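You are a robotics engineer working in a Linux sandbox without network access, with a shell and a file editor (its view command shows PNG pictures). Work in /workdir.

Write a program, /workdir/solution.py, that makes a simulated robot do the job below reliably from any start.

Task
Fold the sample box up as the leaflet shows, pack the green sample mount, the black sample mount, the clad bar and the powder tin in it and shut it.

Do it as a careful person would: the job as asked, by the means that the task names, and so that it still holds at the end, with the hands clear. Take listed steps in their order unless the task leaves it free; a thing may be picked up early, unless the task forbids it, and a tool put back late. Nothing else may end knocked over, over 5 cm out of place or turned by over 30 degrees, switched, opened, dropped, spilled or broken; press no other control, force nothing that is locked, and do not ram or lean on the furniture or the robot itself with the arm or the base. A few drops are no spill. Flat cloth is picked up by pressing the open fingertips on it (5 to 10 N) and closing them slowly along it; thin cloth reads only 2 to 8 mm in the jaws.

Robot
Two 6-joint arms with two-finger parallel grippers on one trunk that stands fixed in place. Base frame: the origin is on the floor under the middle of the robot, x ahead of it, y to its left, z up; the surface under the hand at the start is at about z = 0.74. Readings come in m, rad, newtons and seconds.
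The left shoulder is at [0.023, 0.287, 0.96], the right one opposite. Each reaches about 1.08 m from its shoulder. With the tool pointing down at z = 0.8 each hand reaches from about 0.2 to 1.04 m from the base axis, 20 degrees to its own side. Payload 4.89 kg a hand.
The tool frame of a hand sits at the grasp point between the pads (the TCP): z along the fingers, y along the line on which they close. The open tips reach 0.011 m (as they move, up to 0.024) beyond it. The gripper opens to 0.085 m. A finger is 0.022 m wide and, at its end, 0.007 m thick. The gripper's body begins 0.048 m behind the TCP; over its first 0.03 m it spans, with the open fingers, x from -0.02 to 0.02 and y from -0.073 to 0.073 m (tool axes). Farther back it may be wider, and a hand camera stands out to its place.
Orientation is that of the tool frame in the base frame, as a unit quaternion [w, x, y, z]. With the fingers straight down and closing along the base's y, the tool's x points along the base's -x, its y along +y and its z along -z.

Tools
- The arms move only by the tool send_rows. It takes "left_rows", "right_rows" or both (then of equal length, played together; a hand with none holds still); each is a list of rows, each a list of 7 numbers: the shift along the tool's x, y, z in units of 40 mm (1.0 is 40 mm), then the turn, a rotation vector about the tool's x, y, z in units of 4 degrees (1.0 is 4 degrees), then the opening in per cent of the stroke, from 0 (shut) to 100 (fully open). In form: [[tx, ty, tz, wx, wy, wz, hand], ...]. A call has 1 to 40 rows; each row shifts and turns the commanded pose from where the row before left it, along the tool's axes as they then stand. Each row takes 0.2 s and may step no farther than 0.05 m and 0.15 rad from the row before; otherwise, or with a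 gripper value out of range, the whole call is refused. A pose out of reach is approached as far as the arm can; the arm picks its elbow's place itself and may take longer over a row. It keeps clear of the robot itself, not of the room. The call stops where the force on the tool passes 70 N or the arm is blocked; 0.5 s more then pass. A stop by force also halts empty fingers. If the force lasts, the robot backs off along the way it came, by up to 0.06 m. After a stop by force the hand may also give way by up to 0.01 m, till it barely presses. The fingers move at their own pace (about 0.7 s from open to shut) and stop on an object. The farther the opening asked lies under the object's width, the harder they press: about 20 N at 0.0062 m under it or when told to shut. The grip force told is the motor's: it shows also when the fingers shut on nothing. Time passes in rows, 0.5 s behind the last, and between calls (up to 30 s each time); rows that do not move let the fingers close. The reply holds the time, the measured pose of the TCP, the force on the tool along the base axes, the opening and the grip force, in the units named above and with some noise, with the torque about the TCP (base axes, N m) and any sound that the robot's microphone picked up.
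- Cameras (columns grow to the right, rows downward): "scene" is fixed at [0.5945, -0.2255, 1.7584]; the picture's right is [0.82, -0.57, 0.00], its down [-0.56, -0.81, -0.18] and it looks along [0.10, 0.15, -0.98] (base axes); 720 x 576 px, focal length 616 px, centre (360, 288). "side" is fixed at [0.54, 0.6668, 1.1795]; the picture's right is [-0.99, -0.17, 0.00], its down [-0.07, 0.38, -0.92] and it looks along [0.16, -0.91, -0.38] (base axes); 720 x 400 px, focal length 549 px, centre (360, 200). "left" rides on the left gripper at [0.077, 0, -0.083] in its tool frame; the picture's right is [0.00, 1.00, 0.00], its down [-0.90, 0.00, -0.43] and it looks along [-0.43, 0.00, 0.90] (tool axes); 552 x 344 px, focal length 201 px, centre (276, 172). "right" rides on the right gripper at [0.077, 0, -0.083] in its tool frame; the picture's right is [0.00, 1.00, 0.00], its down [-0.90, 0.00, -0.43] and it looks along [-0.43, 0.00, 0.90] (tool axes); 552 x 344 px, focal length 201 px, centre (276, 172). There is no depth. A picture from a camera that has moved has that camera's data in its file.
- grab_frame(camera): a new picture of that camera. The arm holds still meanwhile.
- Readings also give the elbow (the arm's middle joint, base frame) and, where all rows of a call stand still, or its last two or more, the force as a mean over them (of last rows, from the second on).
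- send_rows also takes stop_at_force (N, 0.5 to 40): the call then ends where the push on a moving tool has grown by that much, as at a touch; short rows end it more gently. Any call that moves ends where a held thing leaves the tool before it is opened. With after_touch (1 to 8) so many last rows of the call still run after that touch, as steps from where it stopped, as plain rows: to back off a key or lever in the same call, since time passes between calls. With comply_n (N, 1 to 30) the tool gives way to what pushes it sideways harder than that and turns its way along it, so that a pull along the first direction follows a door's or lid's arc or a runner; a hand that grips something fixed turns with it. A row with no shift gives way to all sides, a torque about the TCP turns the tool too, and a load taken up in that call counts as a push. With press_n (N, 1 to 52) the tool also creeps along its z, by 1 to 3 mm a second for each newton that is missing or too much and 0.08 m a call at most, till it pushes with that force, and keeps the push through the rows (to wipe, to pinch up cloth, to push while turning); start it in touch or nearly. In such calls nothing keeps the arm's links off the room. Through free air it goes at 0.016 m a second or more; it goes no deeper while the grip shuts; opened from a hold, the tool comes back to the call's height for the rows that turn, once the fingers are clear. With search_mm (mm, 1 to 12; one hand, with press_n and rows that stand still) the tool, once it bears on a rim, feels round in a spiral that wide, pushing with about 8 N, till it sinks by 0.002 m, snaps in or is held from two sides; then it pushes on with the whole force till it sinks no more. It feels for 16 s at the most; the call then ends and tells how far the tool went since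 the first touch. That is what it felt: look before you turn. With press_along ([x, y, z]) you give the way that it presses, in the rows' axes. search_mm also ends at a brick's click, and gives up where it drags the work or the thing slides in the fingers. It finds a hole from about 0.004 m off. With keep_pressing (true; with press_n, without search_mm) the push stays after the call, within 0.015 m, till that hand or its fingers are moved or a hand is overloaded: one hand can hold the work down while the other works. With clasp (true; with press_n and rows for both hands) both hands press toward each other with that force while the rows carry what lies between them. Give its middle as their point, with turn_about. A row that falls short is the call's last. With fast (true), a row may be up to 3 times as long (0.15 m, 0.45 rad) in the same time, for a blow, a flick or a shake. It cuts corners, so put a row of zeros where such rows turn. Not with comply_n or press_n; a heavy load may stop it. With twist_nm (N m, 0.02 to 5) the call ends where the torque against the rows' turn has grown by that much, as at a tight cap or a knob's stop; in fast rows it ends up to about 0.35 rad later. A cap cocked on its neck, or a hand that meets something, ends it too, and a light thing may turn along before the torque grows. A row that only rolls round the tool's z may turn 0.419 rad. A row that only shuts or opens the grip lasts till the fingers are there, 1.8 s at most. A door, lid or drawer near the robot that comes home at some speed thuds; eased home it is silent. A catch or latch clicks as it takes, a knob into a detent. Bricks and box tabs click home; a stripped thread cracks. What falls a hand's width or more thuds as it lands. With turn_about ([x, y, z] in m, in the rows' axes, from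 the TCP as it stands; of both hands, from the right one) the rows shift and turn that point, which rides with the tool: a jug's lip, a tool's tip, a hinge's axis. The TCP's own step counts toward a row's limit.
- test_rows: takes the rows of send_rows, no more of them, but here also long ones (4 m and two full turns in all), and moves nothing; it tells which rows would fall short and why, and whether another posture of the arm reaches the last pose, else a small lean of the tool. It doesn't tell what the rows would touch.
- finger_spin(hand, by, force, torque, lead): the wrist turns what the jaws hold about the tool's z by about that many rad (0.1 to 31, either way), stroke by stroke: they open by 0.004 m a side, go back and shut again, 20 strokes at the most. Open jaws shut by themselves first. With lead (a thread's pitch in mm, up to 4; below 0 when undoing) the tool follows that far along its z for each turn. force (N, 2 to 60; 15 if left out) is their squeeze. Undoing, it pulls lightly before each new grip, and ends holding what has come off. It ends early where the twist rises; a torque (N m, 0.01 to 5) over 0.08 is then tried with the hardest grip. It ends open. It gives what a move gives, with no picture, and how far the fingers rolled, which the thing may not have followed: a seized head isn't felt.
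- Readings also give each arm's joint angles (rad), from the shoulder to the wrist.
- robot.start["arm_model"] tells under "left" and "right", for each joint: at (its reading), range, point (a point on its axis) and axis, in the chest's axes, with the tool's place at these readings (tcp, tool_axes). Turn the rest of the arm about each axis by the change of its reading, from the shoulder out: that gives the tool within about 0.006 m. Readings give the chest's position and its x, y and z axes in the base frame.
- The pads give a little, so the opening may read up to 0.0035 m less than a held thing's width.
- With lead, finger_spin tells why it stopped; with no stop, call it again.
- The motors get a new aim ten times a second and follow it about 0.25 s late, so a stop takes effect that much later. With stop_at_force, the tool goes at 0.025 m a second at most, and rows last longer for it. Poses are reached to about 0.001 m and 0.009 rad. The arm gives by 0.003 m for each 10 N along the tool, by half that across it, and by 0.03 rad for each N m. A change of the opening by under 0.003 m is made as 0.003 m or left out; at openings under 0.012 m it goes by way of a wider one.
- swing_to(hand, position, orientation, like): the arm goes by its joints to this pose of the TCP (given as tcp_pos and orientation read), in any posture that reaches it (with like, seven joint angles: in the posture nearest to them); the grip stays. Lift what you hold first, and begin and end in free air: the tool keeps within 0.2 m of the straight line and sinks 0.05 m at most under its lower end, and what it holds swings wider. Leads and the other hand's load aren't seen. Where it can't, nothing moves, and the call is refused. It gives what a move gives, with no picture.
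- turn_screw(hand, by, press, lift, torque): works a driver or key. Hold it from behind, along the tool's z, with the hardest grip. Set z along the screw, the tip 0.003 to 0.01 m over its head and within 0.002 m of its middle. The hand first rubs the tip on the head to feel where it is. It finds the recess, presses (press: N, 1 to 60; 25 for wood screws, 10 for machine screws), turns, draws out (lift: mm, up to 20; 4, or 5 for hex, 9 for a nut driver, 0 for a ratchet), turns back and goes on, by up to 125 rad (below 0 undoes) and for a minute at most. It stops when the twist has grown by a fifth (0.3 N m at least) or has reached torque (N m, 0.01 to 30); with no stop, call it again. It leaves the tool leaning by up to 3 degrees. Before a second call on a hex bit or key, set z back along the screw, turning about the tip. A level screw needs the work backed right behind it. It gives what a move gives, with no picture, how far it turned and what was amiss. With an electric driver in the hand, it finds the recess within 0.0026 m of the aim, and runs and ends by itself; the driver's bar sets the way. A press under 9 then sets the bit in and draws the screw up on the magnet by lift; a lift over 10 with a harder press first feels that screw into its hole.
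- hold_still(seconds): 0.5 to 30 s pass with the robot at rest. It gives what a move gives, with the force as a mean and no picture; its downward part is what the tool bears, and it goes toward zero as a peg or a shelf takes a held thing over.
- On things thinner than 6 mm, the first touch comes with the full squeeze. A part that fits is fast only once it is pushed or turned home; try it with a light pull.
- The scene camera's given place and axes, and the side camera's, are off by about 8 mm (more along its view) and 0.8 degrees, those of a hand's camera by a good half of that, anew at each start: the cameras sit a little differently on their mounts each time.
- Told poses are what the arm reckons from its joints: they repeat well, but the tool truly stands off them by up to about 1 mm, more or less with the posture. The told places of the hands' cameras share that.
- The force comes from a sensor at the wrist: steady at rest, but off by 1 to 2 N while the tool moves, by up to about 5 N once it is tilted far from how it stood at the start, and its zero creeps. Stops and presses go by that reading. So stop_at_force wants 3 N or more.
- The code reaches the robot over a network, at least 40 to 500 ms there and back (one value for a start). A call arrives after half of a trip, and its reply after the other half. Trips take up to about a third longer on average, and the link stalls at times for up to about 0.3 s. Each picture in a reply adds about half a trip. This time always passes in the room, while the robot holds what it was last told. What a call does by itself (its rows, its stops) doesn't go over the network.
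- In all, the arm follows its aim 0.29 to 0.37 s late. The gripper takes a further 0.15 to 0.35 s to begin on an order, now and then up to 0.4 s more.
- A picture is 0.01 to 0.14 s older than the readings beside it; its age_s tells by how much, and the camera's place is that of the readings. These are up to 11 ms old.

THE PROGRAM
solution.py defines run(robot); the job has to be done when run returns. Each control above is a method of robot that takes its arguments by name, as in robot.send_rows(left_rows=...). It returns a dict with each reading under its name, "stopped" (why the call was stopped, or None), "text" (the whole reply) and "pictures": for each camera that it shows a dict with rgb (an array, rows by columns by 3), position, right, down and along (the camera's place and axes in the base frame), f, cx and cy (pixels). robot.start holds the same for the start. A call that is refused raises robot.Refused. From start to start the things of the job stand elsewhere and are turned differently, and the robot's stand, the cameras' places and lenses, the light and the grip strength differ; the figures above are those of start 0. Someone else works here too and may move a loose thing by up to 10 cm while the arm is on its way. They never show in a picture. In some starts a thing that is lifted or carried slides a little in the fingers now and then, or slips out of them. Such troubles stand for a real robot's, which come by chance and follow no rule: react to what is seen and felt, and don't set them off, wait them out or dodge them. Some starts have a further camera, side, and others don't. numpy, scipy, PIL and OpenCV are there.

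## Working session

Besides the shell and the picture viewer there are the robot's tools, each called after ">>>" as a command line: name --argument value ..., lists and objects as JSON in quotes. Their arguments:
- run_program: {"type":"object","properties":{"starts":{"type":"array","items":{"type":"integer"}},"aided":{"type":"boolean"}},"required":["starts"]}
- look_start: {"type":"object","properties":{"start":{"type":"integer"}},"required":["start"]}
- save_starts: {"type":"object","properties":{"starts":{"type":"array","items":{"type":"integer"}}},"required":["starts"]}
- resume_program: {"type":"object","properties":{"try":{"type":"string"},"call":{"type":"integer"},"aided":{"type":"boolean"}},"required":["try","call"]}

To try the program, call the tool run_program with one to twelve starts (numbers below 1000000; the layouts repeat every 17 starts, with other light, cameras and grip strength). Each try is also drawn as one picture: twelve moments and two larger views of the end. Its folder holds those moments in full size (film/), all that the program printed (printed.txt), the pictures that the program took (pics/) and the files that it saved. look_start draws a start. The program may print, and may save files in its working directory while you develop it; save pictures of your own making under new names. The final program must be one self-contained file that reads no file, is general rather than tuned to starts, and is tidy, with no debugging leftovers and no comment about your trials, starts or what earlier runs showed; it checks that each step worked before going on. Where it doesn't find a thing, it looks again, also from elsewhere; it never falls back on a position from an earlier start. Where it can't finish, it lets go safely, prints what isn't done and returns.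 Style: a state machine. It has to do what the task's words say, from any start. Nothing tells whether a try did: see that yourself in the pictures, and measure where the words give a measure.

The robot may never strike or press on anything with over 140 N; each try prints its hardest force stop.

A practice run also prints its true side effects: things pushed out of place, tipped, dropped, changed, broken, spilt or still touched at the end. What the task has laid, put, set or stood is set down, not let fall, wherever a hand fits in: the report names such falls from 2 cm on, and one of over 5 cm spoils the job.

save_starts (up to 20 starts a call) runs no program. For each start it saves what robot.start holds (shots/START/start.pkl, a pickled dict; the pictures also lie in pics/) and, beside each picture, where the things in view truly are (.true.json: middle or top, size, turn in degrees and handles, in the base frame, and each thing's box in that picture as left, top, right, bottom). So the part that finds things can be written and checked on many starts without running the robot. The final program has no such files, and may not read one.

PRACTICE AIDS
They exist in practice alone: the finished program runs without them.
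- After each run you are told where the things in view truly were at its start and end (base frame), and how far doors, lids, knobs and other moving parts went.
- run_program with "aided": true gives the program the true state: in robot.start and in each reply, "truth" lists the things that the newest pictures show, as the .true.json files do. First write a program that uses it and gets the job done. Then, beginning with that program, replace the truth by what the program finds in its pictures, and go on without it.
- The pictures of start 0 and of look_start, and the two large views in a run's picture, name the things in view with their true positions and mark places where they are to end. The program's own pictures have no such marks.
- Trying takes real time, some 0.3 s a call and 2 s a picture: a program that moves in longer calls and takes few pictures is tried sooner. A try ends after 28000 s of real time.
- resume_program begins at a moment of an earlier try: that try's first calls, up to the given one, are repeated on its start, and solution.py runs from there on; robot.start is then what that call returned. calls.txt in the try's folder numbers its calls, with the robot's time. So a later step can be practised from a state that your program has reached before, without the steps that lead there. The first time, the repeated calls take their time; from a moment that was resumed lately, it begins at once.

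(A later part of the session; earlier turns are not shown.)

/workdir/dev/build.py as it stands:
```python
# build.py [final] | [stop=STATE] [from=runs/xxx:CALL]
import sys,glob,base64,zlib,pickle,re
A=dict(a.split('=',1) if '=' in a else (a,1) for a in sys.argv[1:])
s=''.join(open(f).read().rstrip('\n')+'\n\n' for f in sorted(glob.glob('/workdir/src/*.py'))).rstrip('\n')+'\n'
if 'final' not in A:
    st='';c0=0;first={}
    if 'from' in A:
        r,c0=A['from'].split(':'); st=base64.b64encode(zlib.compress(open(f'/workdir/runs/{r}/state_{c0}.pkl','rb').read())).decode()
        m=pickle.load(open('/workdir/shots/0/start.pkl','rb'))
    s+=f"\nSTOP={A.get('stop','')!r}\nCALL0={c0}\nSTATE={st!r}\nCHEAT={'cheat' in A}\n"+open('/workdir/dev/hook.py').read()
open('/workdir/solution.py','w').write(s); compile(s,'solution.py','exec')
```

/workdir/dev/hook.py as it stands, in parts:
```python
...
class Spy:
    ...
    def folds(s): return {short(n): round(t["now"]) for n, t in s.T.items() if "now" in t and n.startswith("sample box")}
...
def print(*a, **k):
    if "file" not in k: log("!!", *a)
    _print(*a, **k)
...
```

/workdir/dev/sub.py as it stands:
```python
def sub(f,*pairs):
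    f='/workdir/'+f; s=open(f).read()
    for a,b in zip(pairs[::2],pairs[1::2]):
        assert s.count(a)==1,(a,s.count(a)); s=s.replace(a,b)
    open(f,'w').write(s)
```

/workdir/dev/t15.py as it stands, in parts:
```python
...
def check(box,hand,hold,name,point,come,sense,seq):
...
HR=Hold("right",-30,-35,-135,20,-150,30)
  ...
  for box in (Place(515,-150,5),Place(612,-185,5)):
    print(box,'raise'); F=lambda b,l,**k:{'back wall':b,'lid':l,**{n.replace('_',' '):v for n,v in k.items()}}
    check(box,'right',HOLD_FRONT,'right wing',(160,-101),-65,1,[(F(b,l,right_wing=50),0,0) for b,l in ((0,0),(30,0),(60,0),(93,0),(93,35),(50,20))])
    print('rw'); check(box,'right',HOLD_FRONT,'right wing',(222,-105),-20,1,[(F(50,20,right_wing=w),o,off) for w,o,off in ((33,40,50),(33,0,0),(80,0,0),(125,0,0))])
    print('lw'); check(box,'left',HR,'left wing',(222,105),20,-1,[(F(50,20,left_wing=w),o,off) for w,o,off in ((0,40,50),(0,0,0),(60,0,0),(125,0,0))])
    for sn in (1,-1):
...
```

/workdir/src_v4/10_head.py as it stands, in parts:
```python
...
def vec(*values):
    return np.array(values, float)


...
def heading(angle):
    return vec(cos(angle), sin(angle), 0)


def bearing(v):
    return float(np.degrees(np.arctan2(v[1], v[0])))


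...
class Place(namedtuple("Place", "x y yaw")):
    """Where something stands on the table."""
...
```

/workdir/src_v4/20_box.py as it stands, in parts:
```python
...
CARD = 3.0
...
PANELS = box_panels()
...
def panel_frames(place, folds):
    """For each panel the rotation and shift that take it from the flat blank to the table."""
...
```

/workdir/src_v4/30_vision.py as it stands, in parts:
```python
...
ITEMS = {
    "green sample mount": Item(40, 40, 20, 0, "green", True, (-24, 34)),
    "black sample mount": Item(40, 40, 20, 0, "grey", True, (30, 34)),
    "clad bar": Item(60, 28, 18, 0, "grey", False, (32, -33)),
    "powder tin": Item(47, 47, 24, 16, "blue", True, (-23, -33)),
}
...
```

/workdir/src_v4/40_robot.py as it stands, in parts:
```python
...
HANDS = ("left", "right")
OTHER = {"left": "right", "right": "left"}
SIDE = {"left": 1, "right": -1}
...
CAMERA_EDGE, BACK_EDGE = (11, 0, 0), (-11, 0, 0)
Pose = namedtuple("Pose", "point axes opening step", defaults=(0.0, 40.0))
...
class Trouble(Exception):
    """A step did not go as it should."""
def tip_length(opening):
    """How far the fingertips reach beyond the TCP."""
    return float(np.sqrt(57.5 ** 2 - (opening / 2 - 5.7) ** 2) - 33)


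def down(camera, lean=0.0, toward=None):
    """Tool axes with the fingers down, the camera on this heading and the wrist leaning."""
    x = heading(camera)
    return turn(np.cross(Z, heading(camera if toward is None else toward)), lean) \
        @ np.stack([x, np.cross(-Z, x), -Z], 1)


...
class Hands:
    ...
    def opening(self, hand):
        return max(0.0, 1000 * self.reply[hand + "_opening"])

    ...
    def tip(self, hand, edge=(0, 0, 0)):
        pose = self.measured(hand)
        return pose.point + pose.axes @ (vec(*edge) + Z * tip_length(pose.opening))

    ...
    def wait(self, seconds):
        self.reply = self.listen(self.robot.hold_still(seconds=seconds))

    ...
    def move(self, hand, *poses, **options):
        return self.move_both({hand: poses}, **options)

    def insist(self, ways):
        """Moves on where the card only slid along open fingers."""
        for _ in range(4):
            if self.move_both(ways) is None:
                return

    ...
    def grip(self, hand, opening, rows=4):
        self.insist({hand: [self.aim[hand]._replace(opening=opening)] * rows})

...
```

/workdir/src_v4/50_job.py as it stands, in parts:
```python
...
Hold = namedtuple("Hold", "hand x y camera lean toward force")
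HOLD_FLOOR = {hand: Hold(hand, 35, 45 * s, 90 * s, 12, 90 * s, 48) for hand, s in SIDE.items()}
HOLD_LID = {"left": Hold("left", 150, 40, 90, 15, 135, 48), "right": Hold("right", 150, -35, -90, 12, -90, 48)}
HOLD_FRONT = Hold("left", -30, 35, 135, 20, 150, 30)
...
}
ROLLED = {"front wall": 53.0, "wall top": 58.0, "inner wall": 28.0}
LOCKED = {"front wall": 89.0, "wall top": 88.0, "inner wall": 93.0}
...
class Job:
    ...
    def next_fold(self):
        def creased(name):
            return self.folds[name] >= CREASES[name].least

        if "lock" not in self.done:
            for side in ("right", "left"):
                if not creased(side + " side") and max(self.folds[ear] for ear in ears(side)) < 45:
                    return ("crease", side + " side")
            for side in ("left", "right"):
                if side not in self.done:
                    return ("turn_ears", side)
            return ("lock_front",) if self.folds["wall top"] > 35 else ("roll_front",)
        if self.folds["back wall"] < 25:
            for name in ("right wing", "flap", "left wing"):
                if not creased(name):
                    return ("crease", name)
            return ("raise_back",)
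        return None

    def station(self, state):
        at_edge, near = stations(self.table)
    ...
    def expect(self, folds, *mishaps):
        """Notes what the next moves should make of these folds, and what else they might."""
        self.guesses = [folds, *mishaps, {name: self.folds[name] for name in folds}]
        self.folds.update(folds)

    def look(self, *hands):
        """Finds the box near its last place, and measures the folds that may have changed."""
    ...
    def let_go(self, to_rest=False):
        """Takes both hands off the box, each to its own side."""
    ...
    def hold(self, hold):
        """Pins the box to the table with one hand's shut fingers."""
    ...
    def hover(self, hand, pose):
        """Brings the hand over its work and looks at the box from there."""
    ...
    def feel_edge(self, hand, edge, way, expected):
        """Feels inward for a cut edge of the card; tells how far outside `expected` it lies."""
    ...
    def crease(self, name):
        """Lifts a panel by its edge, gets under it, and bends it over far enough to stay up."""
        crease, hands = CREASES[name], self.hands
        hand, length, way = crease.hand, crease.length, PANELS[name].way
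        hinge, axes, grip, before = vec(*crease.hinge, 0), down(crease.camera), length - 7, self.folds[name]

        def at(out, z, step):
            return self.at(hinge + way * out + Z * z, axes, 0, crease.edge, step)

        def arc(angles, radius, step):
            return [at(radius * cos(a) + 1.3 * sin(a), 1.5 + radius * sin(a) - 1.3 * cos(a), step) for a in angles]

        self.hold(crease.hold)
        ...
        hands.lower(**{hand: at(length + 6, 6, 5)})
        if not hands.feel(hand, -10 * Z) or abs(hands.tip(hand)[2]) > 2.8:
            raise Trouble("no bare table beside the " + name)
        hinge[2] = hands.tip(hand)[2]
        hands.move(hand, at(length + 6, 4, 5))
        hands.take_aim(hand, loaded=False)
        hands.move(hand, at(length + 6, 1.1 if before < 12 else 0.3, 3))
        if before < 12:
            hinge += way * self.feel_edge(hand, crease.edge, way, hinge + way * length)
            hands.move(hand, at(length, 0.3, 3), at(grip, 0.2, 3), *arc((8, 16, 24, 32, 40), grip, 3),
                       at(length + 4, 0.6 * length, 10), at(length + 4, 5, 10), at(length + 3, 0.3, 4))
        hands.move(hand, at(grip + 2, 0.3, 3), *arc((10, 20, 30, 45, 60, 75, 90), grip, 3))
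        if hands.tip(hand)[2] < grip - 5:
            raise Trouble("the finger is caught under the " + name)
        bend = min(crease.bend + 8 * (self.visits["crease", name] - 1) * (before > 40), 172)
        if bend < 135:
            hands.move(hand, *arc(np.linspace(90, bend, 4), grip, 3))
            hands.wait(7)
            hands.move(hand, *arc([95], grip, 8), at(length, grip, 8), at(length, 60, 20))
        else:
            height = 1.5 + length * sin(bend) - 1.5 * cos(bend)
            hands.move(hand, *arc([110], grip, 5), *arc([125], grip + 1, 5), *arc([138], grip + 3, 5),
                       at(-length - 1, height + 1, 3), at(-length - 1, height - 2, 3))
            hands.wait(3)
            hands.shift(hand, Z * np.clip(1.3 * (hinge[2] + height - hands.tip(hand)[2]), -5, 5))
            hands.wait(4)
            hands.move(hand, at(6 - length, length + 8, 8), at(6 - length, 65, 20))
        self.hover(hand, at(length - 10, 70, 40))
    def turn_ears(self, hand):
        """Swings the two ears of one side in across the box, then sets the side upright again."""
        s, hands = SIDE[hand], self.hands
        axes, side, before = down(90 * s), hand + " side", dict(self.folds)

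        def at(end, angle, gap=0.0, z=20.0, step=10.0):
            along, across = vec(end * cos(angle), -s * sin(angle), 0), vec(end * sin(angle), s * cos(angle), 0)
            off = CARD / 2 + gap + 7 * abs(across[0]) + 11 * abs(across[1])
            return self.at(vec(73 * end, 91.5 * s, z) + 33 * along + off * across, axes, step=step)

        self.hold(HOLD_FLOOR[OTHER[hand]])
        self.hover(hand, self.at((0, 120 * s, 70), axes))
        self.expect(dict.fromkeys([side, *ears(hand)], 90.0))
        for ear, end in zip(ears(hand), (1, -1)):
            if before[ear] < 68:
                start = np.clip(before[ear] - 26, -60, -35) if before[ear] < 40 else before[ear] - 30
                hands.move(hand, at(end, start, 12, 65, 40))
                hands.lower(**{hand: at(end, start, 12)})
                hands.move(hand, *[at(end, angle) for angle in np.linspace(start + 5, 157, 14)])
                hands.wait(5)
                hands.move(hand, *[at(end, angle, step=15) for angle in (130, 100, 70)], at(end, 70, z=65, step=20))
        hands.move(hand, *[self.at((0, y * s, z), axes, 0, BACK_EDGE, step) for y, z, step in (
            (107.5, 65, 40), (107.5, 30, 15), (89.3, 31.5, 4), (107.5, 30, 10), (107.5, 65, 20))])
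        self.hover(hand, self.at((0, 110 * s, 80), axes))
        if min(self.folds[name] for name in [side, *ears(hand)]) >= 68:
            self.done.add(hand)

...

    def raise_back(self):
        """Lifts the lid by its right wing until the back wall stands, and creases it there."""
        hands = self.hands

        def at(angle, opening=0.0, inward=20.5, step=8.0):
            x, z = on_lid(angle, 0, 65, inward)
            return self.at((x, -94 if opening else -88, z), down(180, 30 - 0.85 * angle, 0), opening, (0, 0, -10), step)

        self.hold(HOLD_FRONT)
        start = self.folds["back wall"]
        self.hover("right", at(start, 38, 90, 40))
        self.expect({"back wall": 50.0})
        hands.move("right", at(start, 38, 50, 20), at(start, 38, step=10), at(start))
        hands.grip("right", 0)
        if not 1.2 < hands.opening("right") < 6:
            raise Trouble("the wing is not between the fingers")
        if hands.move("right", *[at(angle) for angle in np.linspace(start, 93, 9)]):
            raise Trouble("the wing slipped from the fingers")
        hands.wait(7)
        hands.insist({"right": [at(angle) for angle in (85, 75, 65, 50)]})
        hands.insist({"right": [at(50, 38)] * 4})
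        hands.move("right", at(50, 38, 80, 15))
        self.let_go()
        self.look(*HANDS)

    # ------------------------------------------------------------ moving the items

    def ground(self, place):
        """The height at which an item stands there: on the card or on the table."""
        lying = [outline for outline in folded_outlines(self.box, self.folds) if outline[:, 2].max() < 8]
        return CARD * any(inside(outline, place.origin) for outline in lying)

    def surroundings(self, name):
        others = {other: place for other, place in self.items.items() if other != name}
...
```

```bash
cd /workdir && cat > /tmp/a.py <<'E'
__name__='x'; exec(open('/workdir/dev/t15.py').read())
F=lambda b,l,**k:{'back wall':b,'lid':l,**{n.replace('_',' '):v for n,v in k.items()}}
H=Hold("left",-35,45,135,25,135,30); HR=Hold("right",-35,-45,-135,25,-135,30)
for box in (Place(612,-170,5),):
    for come in (-35,-50):
      print('rw',come); check(box,'right',H,'right wing',(215,-103),come,1,[(F(b,l,right_wing=w),o,off) for b,l,w,o,off in ((45,0,40,40,40),(45,0,40,0,0),(50,5,80,0,0),(55,5,125,0,0))])
    for come in (40,55):
      print('lw',come); check(box,'left',HR,'left wing',(215,103),come,-1,[(F(b,l,left_wing=w),o,off) for b,l,w,o,off in ((45,0,0,40,40),(45,0,0,0,0),(55,5,60,0,0),(60,10,125,0,0))])
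    for come in (-40,-55):
      for sn in (1,-1):
        print('flap',come,sn); check(box,'right',H,'flap',(274,-5),come,sn,[(F(b,l,flap=w,right_wing=66),o,off) for b,l,w,o,off in ((45,0,0,40,35),(45,0,0,0,0),(45,0,70,0,0),(42,0,125,0,0))])
E
python3 /tmp/a.py | cut -c1-150
```

```text
rw -35
   [45, 0, 40] j [-0.11, 0.96, 0.76, 1.28, 1.19, -0.97] armz 162 gz 126 y -552..-225 xmax 946 other 229 lid 37 holdcard -5 cam -136
   [45, 0, 40] j [-0.09, 0.94, 0.89, 1.39, 1.19, -0.96] armz 162 gz 103 y -538..-224 xmax 933 other 230 lid 8 holdcard -5 cam -136
   [50, 5, 80] j [0.02, 0.65, 1.36, 2.0, 1.47, -0.21] armz 162 gz 121 y -466..-193 xmax 812 other 205 lid 9 holdcard -5 cam -167
   [55, 5, 125] j [0.19, 0.7, 1.31, 1.96, 1.9, 0.63] armz 162 gz 124 y -419..-98 xmax 792 other 132 lid 4 holdcard -5 cam 157
rw -50
   [45, 0, 40] j [-0.19, 0.79, 1.14, 1.61, 1.0, -0.98] armz 162 gz 123 y -594..-226 xmax 881 other 256 lid 46 holdcard -5 cam -144
   [45, 0, 40] j [-0.16, 0.8, 1.2, 1.71, 1.0, -0.95] armz 162 gz 102 y -575..-226 xmax 875 other 248 lid 10 holdcard -5 cam -144
   [50, 5, 80] j [-0.0, 0.56, 1.63, 2.43, 1.42, -0.2] armz 162 gz 120 y -472..-197 xmax 776 other 183 lid 11 holdcard -5 cam -168
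   [55, 5, 125] j [0.25, 0.64, 1.52, 2.33, 2.06, 0.6] armz 162 gz 122 y -409..-72 xmax 771 other 68 lid 6 holdcard -5 cam 161
lw 40
   {'back wall': 45, 'lid': 0, 'left wing': 0} UNREACHABLE
   [45, 0, 0] j [0.18, 1.3, 0.36, 1.08, 0.7, -1.28] armz 162 gz 91 y -58..398 xmax 960 other 259 lid 13 holdcard -5 cam 126
   [55, 5, 60] j [0.38, 0.78, 1.24, 2.26, 1.33, 0.06] armz 162 gz 124 y -96..362 xmax 763 other 208 lid 11 holdcard -5 cam 162
   [60, 10, 125] j [0.63, 1.02, 0.71, 1.66, 2.02, 1.27] armz 162 gz 130 y -237..366 xmax 751 other 94 lid 5 holdcard -5 cam -147
lw 55
   [45, 0, 0] j [0.1, 1.11, 0.81, 1.37, 0.5, -1.3] armz 152 gz 92 y -24..435 xmax 928 other 286 lid 50 holdcard -5 cam 140
   [45, 0, 0] j [0.14, 1.12, 0.86, 1.49, 0.48, -1.22] armz 136 gz 77 y -56..419 xmax 916 other 258 lid 15 holdcard -5 cam 140
   [55, 5, 60] j [0.39, 0.73, 1.48, 2.72, 1.35, 0.13] armz 162 gz 122 y -90..365 xmax 750 other 198 lid 13 holdcard -5 cam 166
   [60, 10, 125] j [0.69, 1.01, 0.84, 1.82, 2.26, 1.3] armz 162 gz 128 y -272..372 xmax 735 other 67 lid 6 holdcard -5 cam -150
flap -40 1
   {'back wall': 45, 'lid': 0, 'flap': 0, 'right wing': 66} UNREACHABLE
   {'back wall': 45, 'lid': 0, 'flap': 0, 'right wing': 66} UNREACHABLE
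   [45, 0, 70, 66] j [-0.07, 0.69, 1.56, 2.56, 0.81, -1.77] armz 162 gz 138 y -512..-151 xmax 847 other 200 lid 11 holdcard -5 cam -65
   [42, 0, 125, 66] j [-0.11, 1.04, 1.68, 4.02, 0.68, -1.64] armz 6 gz 79 y -526..-152 xmax 815 other 157 lid 5 holdcard -5 cam -46
flap -40 -1
   {'back wall': 45, 'lid': 0, 'flap': 0, 'right wing': 66} UNREACHABLE
   {'back wall': 45, 'lid': 0, 'flap': 0, 'right wing': 66} UNREACHABLE
   [45, 0, 70, 66] j [-0.07, 0.69, 1.56, 2.56, 0.81, 1.37] armz 162 gz 138 y -512..-151 xmax 847 other 200 lid 11 holdcard -5 cam 115
   [42, 0, 125, 66] j [-0.11, 1.04, 1.68, 4.02, 0.68, 1.5] armz 6 gz 79 y -526..-152 xmax 815 other 112 lid 5 holdcard -5 cam 134
flap -55 1
   {'back wall': 45, 'lid': 0, 'flap': 0, 'right wing': 66} UNREACHABLE
   {'back wall': 45, 'lid': 0, 'flap': 0, 'right wing': 66} UNREACHABLE
   [45, 0, 70, 66] j [-0.14, 0.77, 1.51, 2.38, 0.55, -1.96] armz 162 gz 122 y -550..-153 xmax 855 other 210 lid 9 holdcard -5 cam -54
   [42, 0, 125, 66] j [-0.17, 1.1, 1.53, 3.84, 0.37, -1.73] armz -2 gz 75 y -564..-154 xmax 842 other 197 right wing -0 holdcard -5 cam -31
flap -55 -1
   {'back wall': 45, 'lid': 0, 'flap': 0, 'right wing': 66} UNREACHABLE
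   {'back wall': 45, 'lid': 0, 'flap': 0, 'right wing': 66} UNREACHABLE
   [45, 0, 70, 66] j [-0.14, 0.77, 1.51, 2.38, 0.55, 1.18] armz 162 gz 136 y -550..-153 xmax 855 other 210 lid 9 holdcard -5 cam 126
   [42, 0, 125, 66] j [-0.17, 1.1, 1.53, 3.84, 0.37, 1.41] armz -2 gz 75 y -564..-154 xmax 817 other 139 right wing -0 holdcard -5 cam 149
```

```bash
cd /workdir && python3 - <<'E'
exec(open('dev/sub.py').read())
s=open('src/50_job.py').read()
a=s.index('HOLD_LID = '); b=s.index('ROLLED = ')
s=s[:a]+'''HOLD_FRONT = {hand: Hold(hand, -32, 40 * s, 135 * s, 22, 140 * s, 30) for hand, s in SIDE.items()}
HOLD_LID = Hold("left", 150, 40, 90, 15, 135, 48)

# A crease is made by bending a panel as far as `bend`; it then springs back to about `rest`.
Crease = namedtuple("Crease", "hand hold length bend rest least")
CREASES = {
    "right side": Crease("right", HOLD_FLOOR["left"], 39.5, 152, 90, 72),
    "left side": Crease("left", HOLD_FLOOR["right"], 39.5, 152, 90, 72),
    "right wing": Crease("right", HOLD_LID, 31.3, 70, 39, 27),
}

# A panel of the lid is pinched at a point, by fingers that come from a heading on the flat blank.
# It is then led through stages: the angles of the back wall, the lid and the panel, and a wait.
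Bend = namedtuple("Bend", "hand panel point come stages")
BENDS = {
    "back wall": Bend("right", "right wing", (160, -102), -58, [
        (93, 0, 66, 7), (52, 0, 66, 0), (50, 46, 66, 5), (52, 27, 42, 0)]),
    "right wing": Bend("right", "right wing", (221, -105), -30, [(52, 25, 124, 7), (52, 25, 66, 0)]),
    "left wing": Bend("left", "left wing", (221, 105), 30, [(52, 25, 124, 7), (52, 25, 66, 0)]),
    "flap": Bend("right", "flap", (273, -15), -18, [(42, -6, 124, 7), (47, 5, 68, 0)]),
}
'''+s[b:]
a=s.index('    def raise_back'); b=s.index('    # ------------------------------------------------------------ moving the items')
s=s[:a]+'''    def bend(self, name):
        """Pinches a panel of the lid and leads the back wall, the lid and that panel through their stages."""
        hands, (hand, panel, point, come, stages) = self.hands, BENDS[name]
        hinges = ("back wall", "lid", panel)

        def at(angles, opening=0.0, off=0.0, step=8.0):
            axes, shift = panel_frames(self.box, {**self.folds, **dict(zip(hinges, angles))})[panel]
            along, across = -heading(come), -SIDE[hand] * Z
            tool = axes @ np.stack([np.cross(across, along), across, along], 1)
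            tcp = vec(*point, CARD / 2) - along * (off + tip_length(opening))
            return Pose(shift + axes @ tcp, tool, opening, step)

        def found():
            back, lid, angle = (self.folds[hinge] for hinge in hinges)
            return vec(back, lid, max(angle, stages[0][2]) if name == "back wall" else angle)

        self.hold(HOLD_FRONT[OTHER[hand]])
        self.hover(hand, at(found(), 42, 65, 40))
        angles = found()
        self.expect(dict(zip(hinges, stages[-1])))
        hands.move(hand, at(angles, 42, 40, 20), at(angles, 42, 7), at(angles, 20, 2), at(angles))
        hands.grip(hand, 0)
        if not 1.2 < hands.opening(hand) < 6:
            raise Trouble(f"the {panel} is not between the fingers")
        for *stage, seconds in stages:
            if hands.move(hand, *map(at, np.linspace(angles, stage, 9)[1:])):
                raise Trouble(f"the {panel} slipped from the fingers")
            if seconds:
                hands.wait(seconds)
            angles = stage
        hands.insist({hand: [at(angles, 36, 3)] * 4})
        hands.insist({hand: [at(angles, 36, 55, 12)]})
        self.let_go()
        self.look(*HANDS)

'''+s[b:]
open('src/50_job.py','w').write(s)
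sub('src/50_job.py','''        if self.folds["back wall"] < 25:
            for name in ("right wing", "flap", "left wing"):
                if not creased(name):
                    return ("crease", name)
            return ("raise_back",)
        return None
''','''        if self.folds["back wall"] < 25:
            return ("bend", "back wall") if creased("right wing") else ("crease", "right wing")
        slope = self.folds["back wall"] + self.folds["lid"]
        for name in ("right wing", "left wing", "flap"):
            if self.folds[name] < 50:
                return ("bend", name if slope > 64 else "back wall")
        return ("bend", "flap") if slope > 62 and not self.done & set(ITEMS) else None
''',
'''        hinge, axes, grip, before = vec(*crease.hinge, 0), down(crease.camera), length - 7, self.folds[name]''',
'''        hinge, axes, grip, before = PANELS[name].hinge * (1, 1, 0), down(bearing(way)), length - 7, self.folds[name]''',
"axes, 0, crease.edge, step)","axes, 0, BACK_EDGE, step)","self.feel_edge(hand, crease.edge, way","self.feel_edge(hand, BACK_EDGE, way",
'''        hands.move(hand, at(grip + 2, 0.3, 3), *arc((10, 20, 30, 45, 60, 75, 90), grip, 3))
        if hands.tip(hand)[2] < grip - 5:
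            raise Trouble("the finger is caught under the " + name)
        bend = min(crease.bend + 8 * (self.visits["crease", name] - 1) * (before > 40), 172)
        if bend < 135:
            hands.move(hand, *arc(np.linspace(90, bend, 4), grip, 3))
            hands.wait(7)
            hands.move(hand, *arc([95], grip, 8), at(length, grip, 8), at(length, 60, 20))
''','''        bend = min(crease.bend + 8 * (self.visits["crease", name] - 1) * (before > crease.rest / 2), 172)
        hands.move(hand, at(grip + 2, 0.3, 3), *arc((10, 20, 30, *np.linspace(45, min(bend, 90), 4)), grip, 3))
        if hands.tip(hand)[2] < grip - 7:
            raise Trouble("the finger is caught under the " + name)
        if bend < 110:
            hands.wait(7)
            hands.move(hand, at(length + 2, grip, 8), at(length + 2, 60, 20))
''')
E
python3 dev/build.py stop=pack from=045_start25:197
```

```text
(no output)
```

>>> resume_program --try "045_start25" --call 197 --aided true

```text
start 25: the program ran to its end; ended at 710 s after 132 calls; force stops 0; side effects: none; picture: runs/048_start25/film.png
truly, at the start (base frame, m): sample box middle [0.57, -0.135, 0.741], turned -77.0 degrees; green sample mount middle [0.594, 0.137, 0.75], turned -100.0 degrees; sample box inside top [0.572, -0.134, 0.743], turned -77.0 degrees; black sample mount middle [0.541, 0.054, 0.75], turned -107.0 degrees; clad bar middle [0.534, -0.432, 0.749], turned -110.0 degrees; powder tin middle [0.74, -0.37, 0.752], turned -47.0 degrees; sample box right front ear middle [0.501, -0.265, 0.741], turned to 0.0 degrees (shut 90.0, open 0.0); outer cone middle [0.63, 0.315, 0.876], turned -90.0 degrees; sample box right side middle [0.596, -0.243, 0.741], turned to 0.0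 degrees (shut 90.0, open 0.0); union nut middle [0.63, 0.315, 0.839], turned -90.0 degrees; sample box left side middle [0.545, -0.027, 0.741], turned to 0.0 degrees (shut 90.0, open 0.0); sample box left back ear middle [0.638, -0.005, 0.741], turned to 0.0 degrees (shut 90.0, open 0.0); scrap tray middle [0.71, 0.16, 0.752], turned -90.0 degrees; sample box wall top middle [0.454, -0.162, 0.741], turned to 0.0 degrees (shut 90.0, open 0.0); sample box inner wall middle [0.432, -0.167, 0.741], turned to 0.0 degrees (shut 90.0, open 0.0); sample box left front ear middle [0.45, -0.049, 0.741], turned to 0.0 degrees (shut 90.0, open 0.0)
truly, at the end (base frame, m): sample box middle [0.519, -0.144, 0.741], turned -85.0 degrees; green sample mount middle [0.594, 0.137, 0.75], turned -100.0 degrees; sample box inside top [0.52, -0.144, 0.743], turned -85.0 degrees; black sample mount middle [0.541, 0.054, 0.75], turned -107.0 degrees; clad bar middle [0.534, -0.432, 0.749], turned -110.0 degrees; powder tin middle [0.74, -0.37, 0.752], turned -47.0 degrees; sample box left lid wing middle [0.649, -0.038, 0.833], turned to 66.2 degrees (shut 90.0, open 0.0); sample box right lid wing middle [0.666, -0.223, 0.833], turned to 66.1 degrees (shut 90.0, open 0.0); sample box right side middle [0.527, -0.235, 0.761], turned to 89.2 degrees (shut 90.0, open 0.0); sample box left side middle [0.51, -0.053, 0.761], turned to 89.1 degrees (shut 90.0, open 0.0); sample box left back ear middle [0.585, -0.068, 0.761], turned to 90.0 degrees (shut 90.0, open 0.0); sample box lid flap middle [0.7, -0.126, 0.895], turned to 64.7 degrees (shut 90.0, open 0.0); sample box right back ear middle [0.598, -0.206, 0.761], turned to 90.1 degrees (shut 90.0, open 0.0); sample box right front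 ear middle [0.452, -0.218, 0.761], turned to 89.5 degrees (shut 90.0, open 0.0); sample box lid middle [0.667, -0.13, 0.823], turned to 20.1 degrees (shut 90.0, open 0.0); sample box left front ear middle [0.439, -0.084, 0.761], turned to 89.5 degrees (shut 90.0, open 0.0)
truly, parts that move: sample box right front ear turns from 90 (shut) to 0 (open) degrees: 0 at the start, -41.4 to 153.6 on the way, 89.5 at the end; sample box right side turns from 90 (shut) to 0 (open) degrees: 0 at the start, -0.1 to 149.6 on the way, 89.2 at the end; sample box left side turns from 90 (shut) to 0 (open) degrees: 0 at the start, -0.1 to 149.1 on the way, 89.1 at the end; sample box left back ear turns from 90 (shut) to 0 (open) degrees: 0 at the start, -39.5 to 154.4 on the way, 90 at the end; sample box wall top turns from 90 (shut) to 0 (open) degrees: 0 at the start, -0.4 to 98.3 on the way, 91.2 at the end; sample box inner wall turns from 90 (shut) to 0 (open) degrees: 0 at the start, -0.4 to 109.4 on the way, 87.7 at the end; sample box left front ear turns from 90 (shut) to 0 (open) degrees: 0 at the start, -39.5 to 154.8 on the way, 89.5 at the end; sample box front wall turns from 90 (shut) to 0 (open) degrees: -0 at the start, -0 to 90.7 on the way, 89.2 at the end
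```

```bash
cd /workdir && ls && ls runs | tail -20 && wc -l src/* && cat runs/048_start25/log.txt | tail -150
```

```text
dev
pics
runs
shots
solution.py
src
src_v1
src_v2
src_v3
src_v4
start0
truth_summary.py
044_start20
045_start21
045_start24
045_start25
045_start26
045_start32
045_start37
046_start14
046_start2
046_start24
046_start26
046_start4
046_start5
047_start40
047_start41
047_start44
047_start45
047_start46
047_start50
048_start25
   86 src/10_head.py
  105 src/20_box.py
  440 src/30_vision.py
  251 src/40_robot.py
  126 src/45_plans.py
  756 src/50_job.py
 1764 total
== after #198 next ('crease', 'right wing') box [ 522.2 -149.1    5.7] cpu 1 true rfe:90 iw:88 wt:92 fw:89 rs:89 lfe:90 rbe:90 ls:89 lbe:90
#199 430s  |l [47.9 203.5 84.2] e[-1.4 4.2 -5.8] F[0 0 0] o0.0 |r [11.6 -198.8  89.7] e[1.5 0.2 -0.3] F[0 1 -1] o0.0 rfe:90 iw:88 wt:92 fw:89 rs:89 lfe:90 rbe:90 ls:89 lbe:90
#200 431s  |l [49.7 199.4 90.5] e[-0.1 0.4 0.5] F[0 1 0] o0.0 
#201 435s  |l [150.  40.2 61. ] e[0. 0.3 1. ] F[2 0 0] o0.0 
   look#204 match 0.74 doubt 0.11 moved [-2.6  2.2] -0.3 miss [-0.5  0.2] -0.6
#205 437s  |l [150.2 39.9 60.8] e[0.2 -0.  0.8] F[2 0 0] o0.0 
#206 440s s |l [150.2 39.8  9.5] e[0.3 -0.1 0.5] F[2 0 0] o0.0 
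#207 442s pkp |l [150.6 39.3  3.4] e[0.3 -0.7 -5.7] F[-10  9 47] o0.0 
#208 444s pkp |l [150.6 39.3  3.4] e[-0.2 0.3 18.7] F[-1 -1 49] o0.0 
#209 449s  |l F[-1 -1 50] |r [195.8 -134.5  60.3] e[0.7 0.8 0.3] F[1 0 0] o0.0 
   look#212 match 0.75 doubt 0.15 moved [ 0.3 -1.1] 0.3 miss [-0.1 -0.9] -0.3
#213 452s  |l F[-1 -1 50] |r [195.2 -135.6  39.8] e[0.2 -0.2 -0.2] F[0 0 0] o0.0 
#214 454s s |l F[-1 -1 49] |r [194.6 -135.4  5.9] e[-0.3 -0. -0.1] F[1 -1 0] o0.0 
#215 456s s |l F[ 0 -1 49] |r [195.2 -135.6  -0. ] e[0.2 -0.2 4. ] F[1 -1 0] o0.0 stopped in row 4 (right hand): the force on the tool changed by as muc 
#216 456s  |l F[ 0 -1 49] |r [194.2 -135.1  4. ] e[-0.7 0.1 -0. ] F[0 0 -1] o0.0 
#217 458s  |l F[ 0 -1 49] |r [195.2 -135.7  1.4] e[0.2 -0.3 0.3] F[0 0 -1] o0.0 
#218 459s s |l F[ 0 -1 49] |r [195.5 -128.9  1. ] e[0.5 -5.5 -0.1] F[0 -2 0] o0.0 stopped in row 4 (right hand): the force on the tool changed by as muc 
#219 464s  |l F[ 0  0 50] |r [195.3 -132.5  0.8] e[0.1 -0.8 0.5] F[1 0 0] o0.0 rw:9
#220 469s  |l F[ 0  0 50] |r [195.4 -110.3  25.3] e[0.2 -3.1 1.4] F[0 -8 2] o0.0 rw:68
#221 476s wait |l [150.3 40.3  3.5] e[-2.4 2.2 19. ] F[0 0 49] o0.0 |r [195.5 -109.8  25.5] e[0.3 -2.7 1.6] F[0 -6 2] o0.0 
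#222 478s  |l F[ 0  0 49] |r [194.6 -131.  59.8] e[-0.5 -0.2 -0.2] F[0 -1 -2] o0.0 rw:39
#223 480s  |l F[ 0  0 50] |r [194.8 -119.4  70.2] e[-0.4 -0.6 0.2] F[0 -1 -1] o0.0 
   look#226 match 0.72 doubt 0.15 moved [0.2 0.2] 0.0 miss [ 0.1 -0.7] -0.3 rw 38/39
== after #226 next ('bend', 'back wall') box [ 520.1 -147.7    5.7] cpu 4 true rfe:90 iw:88 wt:92 fw:89 rs:89 lfe:90 rbe:90 ls:89 lbe:90 lw:1 rw:39
#227 488s  |l [45.8 203.2 85.1] e[-3.2 4. -4.9] F[0 0 0] o0.0 |r [10. -198.8  90.7] e[-0.1 0.1 0.7] F[1 -1 0] o0.0 
#228 489s  |l [49.8 199.2 90.9] e[0.1 0.1 0.9] F[0 0 0] o0.0 
#229 492s  |l [-31.8 39.5 60.8] e[0.2 -0.6 0.8] F[2 0 0] o0.0 
   look#232 match 0.83 doubt 0.09 moved [-2.3  1.7] 0.1 miss [-0.2 -0. ] -0.3
#233 494s  |l [-31.1 40.1 60.5] e[0.9 -0.1 0.5] F[2 1 0] o0.0 
#234 497s s |l [-31.7 39.9  9.4] e[0.3 -0.2 0.4] F[3 1 1] o0.0 
#235 499s pkp |l [-31.1 39.4  5.7] e[0.7 -0.6 -3.4] F[-1 7 31] o0.0 
#236 501s pkp |l [-31.  39.5  5.9] e[-1.6 0.4 12. ] F[0 -2 30] o0.0 
#237 504s  |l F[ 2 -2 30] |r [193.6 -115.4  65.3] e[-0.8 0. -0.3] F[0 -1 -1] o42.0 
   look#240 match 0.74 doubt 0.12 moved [ 0.9 -0.7] 0.1 miss [-0.3 -0.8] -0.1
#241 508s  |l F[ 3 -1 30] |r [160.7 -93.3 16.7] e[0.8 -0.3 1.5] F[1 -3 3] o3.2 rw:65
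#242 510s  |l F[ 3 -1 30] |r [160.6 -93.3 16.7] e[0.7 -0.3 1.5] F[1 -2 3] o3.2 
#243 516s  |l F[ 2 -1 30] |r [59.2 -94.  84. ] e[0.6 -1. -0.2] F[4 -1 1] o2.9 l:4
#244 523s wait |l [-32.1 40.7  6.1] e[-1.9 1.3 11.2] F[2 0 30] o0.0 |r [59. -93.8 84. ] e[0.4 -0.8 -0.2] F[3 -1 3] o2.9 
#245 528s  |l F[ 0  0 30] |r [117.4 -94.  75.3] e[0.2 -0.9 -0.3] F[1 -1 3] o2.9 
#246 530s  |l F[ 0  1 30] |r [83.9 -94.  73.6] e[0.6 -1. -0.4] F[0 0 5] o3.2 l:47
#247 536s wait |l [-31.6 40.9  6.1] e[-1.4 1.4 11.2] F[1 1 30] o0.0 |r [83.9 -94.  73.6] e[0.6 -1. -0.4] F[0 0 4] o3.2 
#248 538s  |l F[ 2  1 30] |r [99.4 -99.3 77.6] e[0.1 -1.3 -0.2] F[2 -2 2] o3.2 rw:42
#249 540s  |l F[ 2  1 30] |r [98.7 -100.8  79.2] e[0.9 -0.6 -0.5] F[1 0 1] o36.0 rw:39
#250 542s  |l F[ 3  1 30] |r [74.3 -133.8 112.1] e[0.2 -0.9 -0.3] F[1 0 0] o36.0 
#251 546s  |l [50.5 199.8 241.5] e[0.3 0.7 -2.3] F[0 0 0] o0.0 |r [10.5 -200.1 243.6] e[1. -1. -0.2] F[1 0 -1] o0.0 l:24
   look#254 match 0.79 doubt 0.12 moved [-0.1  1.1] 0.1 miss [-0.5 -0.7] 0.0 bw 46/0 l 23/24 rw 38/39
== after #254 next ('bend', 'right wing') box [ 518.5 -145.7    6. ] cpu 8 true rfe:90 iw:88 wt:91 fw:89 rs:89 lfe:90 rbe:90 ls:89 lbe:90 l:24 lw:1 rw:39
#255 552s  |l [50.6 200.2 231.8] e[-0.2 1. -1.9] F[0 1 0] o0.0 |r [ 9.9 -200.2 233.2] e[0.8 -1.2 -0.5] F[1 0 -1] o0.0 
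#256 555s  |l [-33.8 43.5 57.2] e[-1.6 3.3 -2.7] F[2 1 0] o0.0 bw:46
#257 556s  |l [-31.9 39.4 59.6] e[0.1 -0.6 -0.4] F[3 1 0] o0.0 
   look#260 match 0.73 doubt 0.11 moved [-0.7  0.4] -0.3 miss [-1.2 -0.3] -0.3 bw 46/46
#261 559s  |l [-31.9 39.8 59.4] e[0.2 -0.2 -0.6] F[2 1 0] o0.0 
#262 562s s |l [-32.1 39.3  8.6] e[-0.1 -0.7 -0.4] F[2 1 0] o0.0 
#263 564s pkp |l [-32.2 38.9  5.7] e[-0.3 -1. -3.4] F[-1 6 31] o0.0 
#264 566s pkp |l [-32.1 39.  5.7] e[-1.4 0.5 11.7] F[0 1 30] o0.0 
#265 569s  |l F[ 0  1 30] |r [132.6 -127.4 190.9] e[0.9 -0.3 -0.8] F[0 0 0] o41.5 
   look#268 match 0.75 doubt 0.10 moved [ 0.8 -0.4] -0.1 miss [-0.4 -0.7] -0.3 bw 46/46
#269 574s  |l F[ 0  0 30] |r [130.4 -102.1 133.5] e[0.1 -0.7 1.4] F[2 0 2] o2.9 
#270 576s  |l F[ 0  1 30] |r [130.3 -102.1 133.5] e[-0. -0.7 1.4] F[3 0 2] o2.9 
#271 580s  |l F[ 2 -3 28] |r [109.8 -77.3 138.9] e[0. -0.2 0.6] F[2 0 0] o3.2 l:28 rw:123
#272 588s wait |l [-32.4 39.4  5.9] e[-1.3 1.6 11.3] F[2 -2 29] o0.0 |r [109.8 -77.3 138.9] e[0. -0.2 0.6] F[1 0 0] o2.9 
#273 590s  |l F[ 2  1 30] |r [108.1 -95.2 139.7] e[-0.2 -0.8 1. ] F[1 0 2] o3.2 rw:66
#274 592s  |l F[ 2  1 30] |r [107.6 -95.1 142.1] e[-0. -0.1 0.5] F[1 0 0] o36.0 l:24
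#275 594s  |l F[ 2  0 29] |r [93.8 -105.8 191.1] e[-0.6 -0.2 0.4] F[0 0 0] o36.0 
#276 598s  |l [47.9 201. 240.9] e[-1.7 1.7 -1.7] F[0 0 -1] o0.0 |r [ 9.9 -199.6 243.3] e[-0.3 -0.5 0.7] F[1 -1 -1] o0.0 
#277 599s  |l [50. 198.8 242.7] e[0.3 -0.2 0.1] F[0 0 0] o0.0 
   look#280 match 0.78 doubt 0.12 moved [-0.4  0.6] -0.1 miss [-0.8 -0.1] 0.6 bw 47/46 l 23/24 rw 67/66
== after #280 next ('bend', 'left wing') box [ 518.2 -145.1    5.6] cpu 14 true rfe:90 iw:88 wt:91 fw:89 rs:89 lfe:90 bw:46 rbe:90 ls:89 lbe:90 l:24 lw:1 rw:66
#281 605s  |l [50.1 199.2 234.7] e[0.7 0.2 0.7] F[0 0 0] o0.0 |r [10.6 -200.1 234.3] e[0.2 -1.  0.3] F[0 0 -1] o0.0 
#282 608s  |r [-32.9 -40.3 60. ] e[-0.9 -0.2 0. ] F[1 0 0] o0.0 
   look#285 match 0.80 doubt 0.10 moved [0.2 0. ] -0.1 miss [-0.6 -0.1] 0.5 bw 47/46
#286 612s  |r [-31.9 -40.4 60.3] e[0.1 -0.4 0.3] F[1 0 0] o0.0 
#287 614s s |r [-32.5 -40.5  9.3] e[-0.5 -0.4 0.3] F[1 0 0] o0.0 
#288 617s pkp |r [-32.3 -40.6  6.2] e[-0.4 -0.5 -2.9] F[-3 0 30] o0.0 
#289 619s pkp |r [-32.2 -40.7  6.2] e[-1. -1.5 11.4] F[-1 0 30] o0.0 
#290 623s  |l [159.3 137.3 182.2] e[-0.4 -0.2 0.6] F[-1 0 1] o41.5 |r F[ 0  1 30] 
   look#293 match 0.78 doubt 0.12 moved [-0.2  0.2] -0.0 miss [-0.9 -0.8] 0.5 bw 47/46
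#294 628s  |l [141.2 105.7 129.8] e[0.4 0.8 1.4] F[1 2 3] o2.9 |r F[-1  0 30] 
#295 630s  |l [141.2 105.5 129.8] e[0.4 0.6 1.4] F[1 2 3] o2.9 |r F[ 0  0 30] 
#296 636s  |l [110.4 77.3 139.2] e[0.6 0.2 0.9] F[3 1 2] o3.2 |r F[ 1 -1 29] l:26 lw:123
#297 643s wait |l [110.3 77.3 139.2] e[0.5 0.2 0.9] F[2 2 1] o3.2 |r [-32.2 -40.9  6.2] e[-2.1 -1.1 11.1] F[1 -1 29] o0.0 
#298 646s  |l [108.4 94. 140. ] e[0. -0.2 1.3] F[4 1 2] o2.9 |r F[ 1 -2 29] lw:66
#299 648s  |l [107.1 94.7 141.6] e[-0.3 -0.1 0. ] F[2 0 0] o36.0 |r F[ 1 -1 29] l:24
#300 649s  |l [94.7 105.5 190.4] e[0.2 -0.1 -0.3] F[2 1 0] o36.0 |r F[ 1 -2 29] 
#301 653s  |l [49.2 199.5 242.5] e[0.1 0.5 -0.1] F[1 1 0] o0.0 |r [ 9.9 -199.5 242.1] e[-0.9 -0.4 -0.5] F[0 0 0] o0.0 
   look#304 match 0.75 doubt 0.12 moved [-0.2 -0.2] 0.0 miss [-0.  -0.1] 0.5 bw 46/46 l 24/24 lw 66/66
== after #304 next ('bend', 'flap') box [ 518.  -145.1    5.5] cpu 21 true rfe:90 iw:88 wt:91 fw:89 rs:89 lfe:90 bw:46 rbe:90 ls:89 lbe:90 l:24 lw:66 rw:66
#305 660s  |l [49.3 198.7 234.2] e[0.2 -0.3 0.2] F[0 1 0] o0.0 |r [ 9.5 -199.6 233.5] e[-1.2 -0.6 -0.5] F[0 -1 0] o0.0 
#306 663s  |l [-32.8 40.3 60.3] e[-0.7 0.2 0.3] F[2 1 0] o0.0 
   look#309 match 0.73 doubt 0.11 moved [-0.5  0.2] -0.2 miss [-0.5  0.1] 0.3 bw 46/46
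#310 666s  |l [-32.  39.8 60.1] e[0.1 -0.3 0.1] F[3 1 1] o0.0 
#311 670s s |l [-32.3 40.  9.5] e[-0.2 -0.1 0.5] F[2 1 1] o0.0 
#312 672s pkp |l [-32.4 39.7  5.7] e[-0.4 -0.2 -3.4] F[-2 7 31] o0.0 
#313 674s pkp |l [-32.2 39.7  5.8] e[-1.4 0.3 11.9] F[2 2 32] o0.0 
#314 678s  |l F[ 1 -1 30] |r [177.4 -35.5 233.5] e[-1.9 -0.4 -1.8] F[-1 -2 0] o41.5 
#315 679s  |l F[ 0 -1 29] |r [180.1 -35. 235.1] e[0.6 0.1 -0.1] F[0 -1 0] o41.5 
   look#318 match 0.70 doubt 0.13 moved [ 0.8 -0.8] -0.0 miss [-0.7 -0.6] 0.3 bw 46/46
#319 684s  |l F[ 2  1 29] |r [158.8 -15.3 178.3] e[0.5 -0.5 1.2] F[1 -3 2] o3.2 
#320 686s  |l F[ 2  1 29] |r [158.6 -15. 178.3] e[0.4 -0.1 1.2] F[1 -2 2] o2.9 
#321 690s  |l F[ 2  1 30] |r [207.2 -14.5 116.8] e[-0.4 0.3 0.3] F[0 -2 1] o3.2 l:14 lf:119
#322 697s wait |l [-32.6 40.8  5.7] e[-1.1 2.1 11.8] F[2 2 30] o0.0 |r [207.3 -14.1 116.5] e[-0.3 0.7 0. ] F[0 -1 1] o2.9 
#323 700s  |l F[ 2  2 30] |r [183.8 -14.4 154.8] e[-0.1 0.4 -0.4] F[0 1 0] o2.9 l:20 lf:65
#324 701s  |l F[ 3  1 30] |r [182.7 -15.4 158. ] e[0.3 0.4 0.3] F[0 0 0] o36.0 
#325 703s  |l F[ 3  2 30] |r [157.9 -32.3 200.3] e[0.2 -0.4 -0.2] F[1 0 0] o36.0 bw:35
#326 708s  |l [49.1 200.6 208.9] e[1.  1.3 -1.4] F[0 0 0] o0.0 |r [12.2 -199.5 209.6] e[0.7 -0.5 -0.7] F[0 0 0] o0.0 
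   look#329 match 0.76 doubt 0.11 moved [0.1 1.1] 0.2 miss [-0.6 -0.5] 0.5 bw 38/35 l 17/20 fl 63/None
== after #329 next ('pack', 'green sample mount') box [ 518.4 -144.5    5.5] cpu 27 true rfe:90 iw:88 wt:91 fw:89 rs:89 lfe:90 bw:35 rbe:90 ls:89 lbe:90 l:20 lw:66 rw:66 lf:65
```

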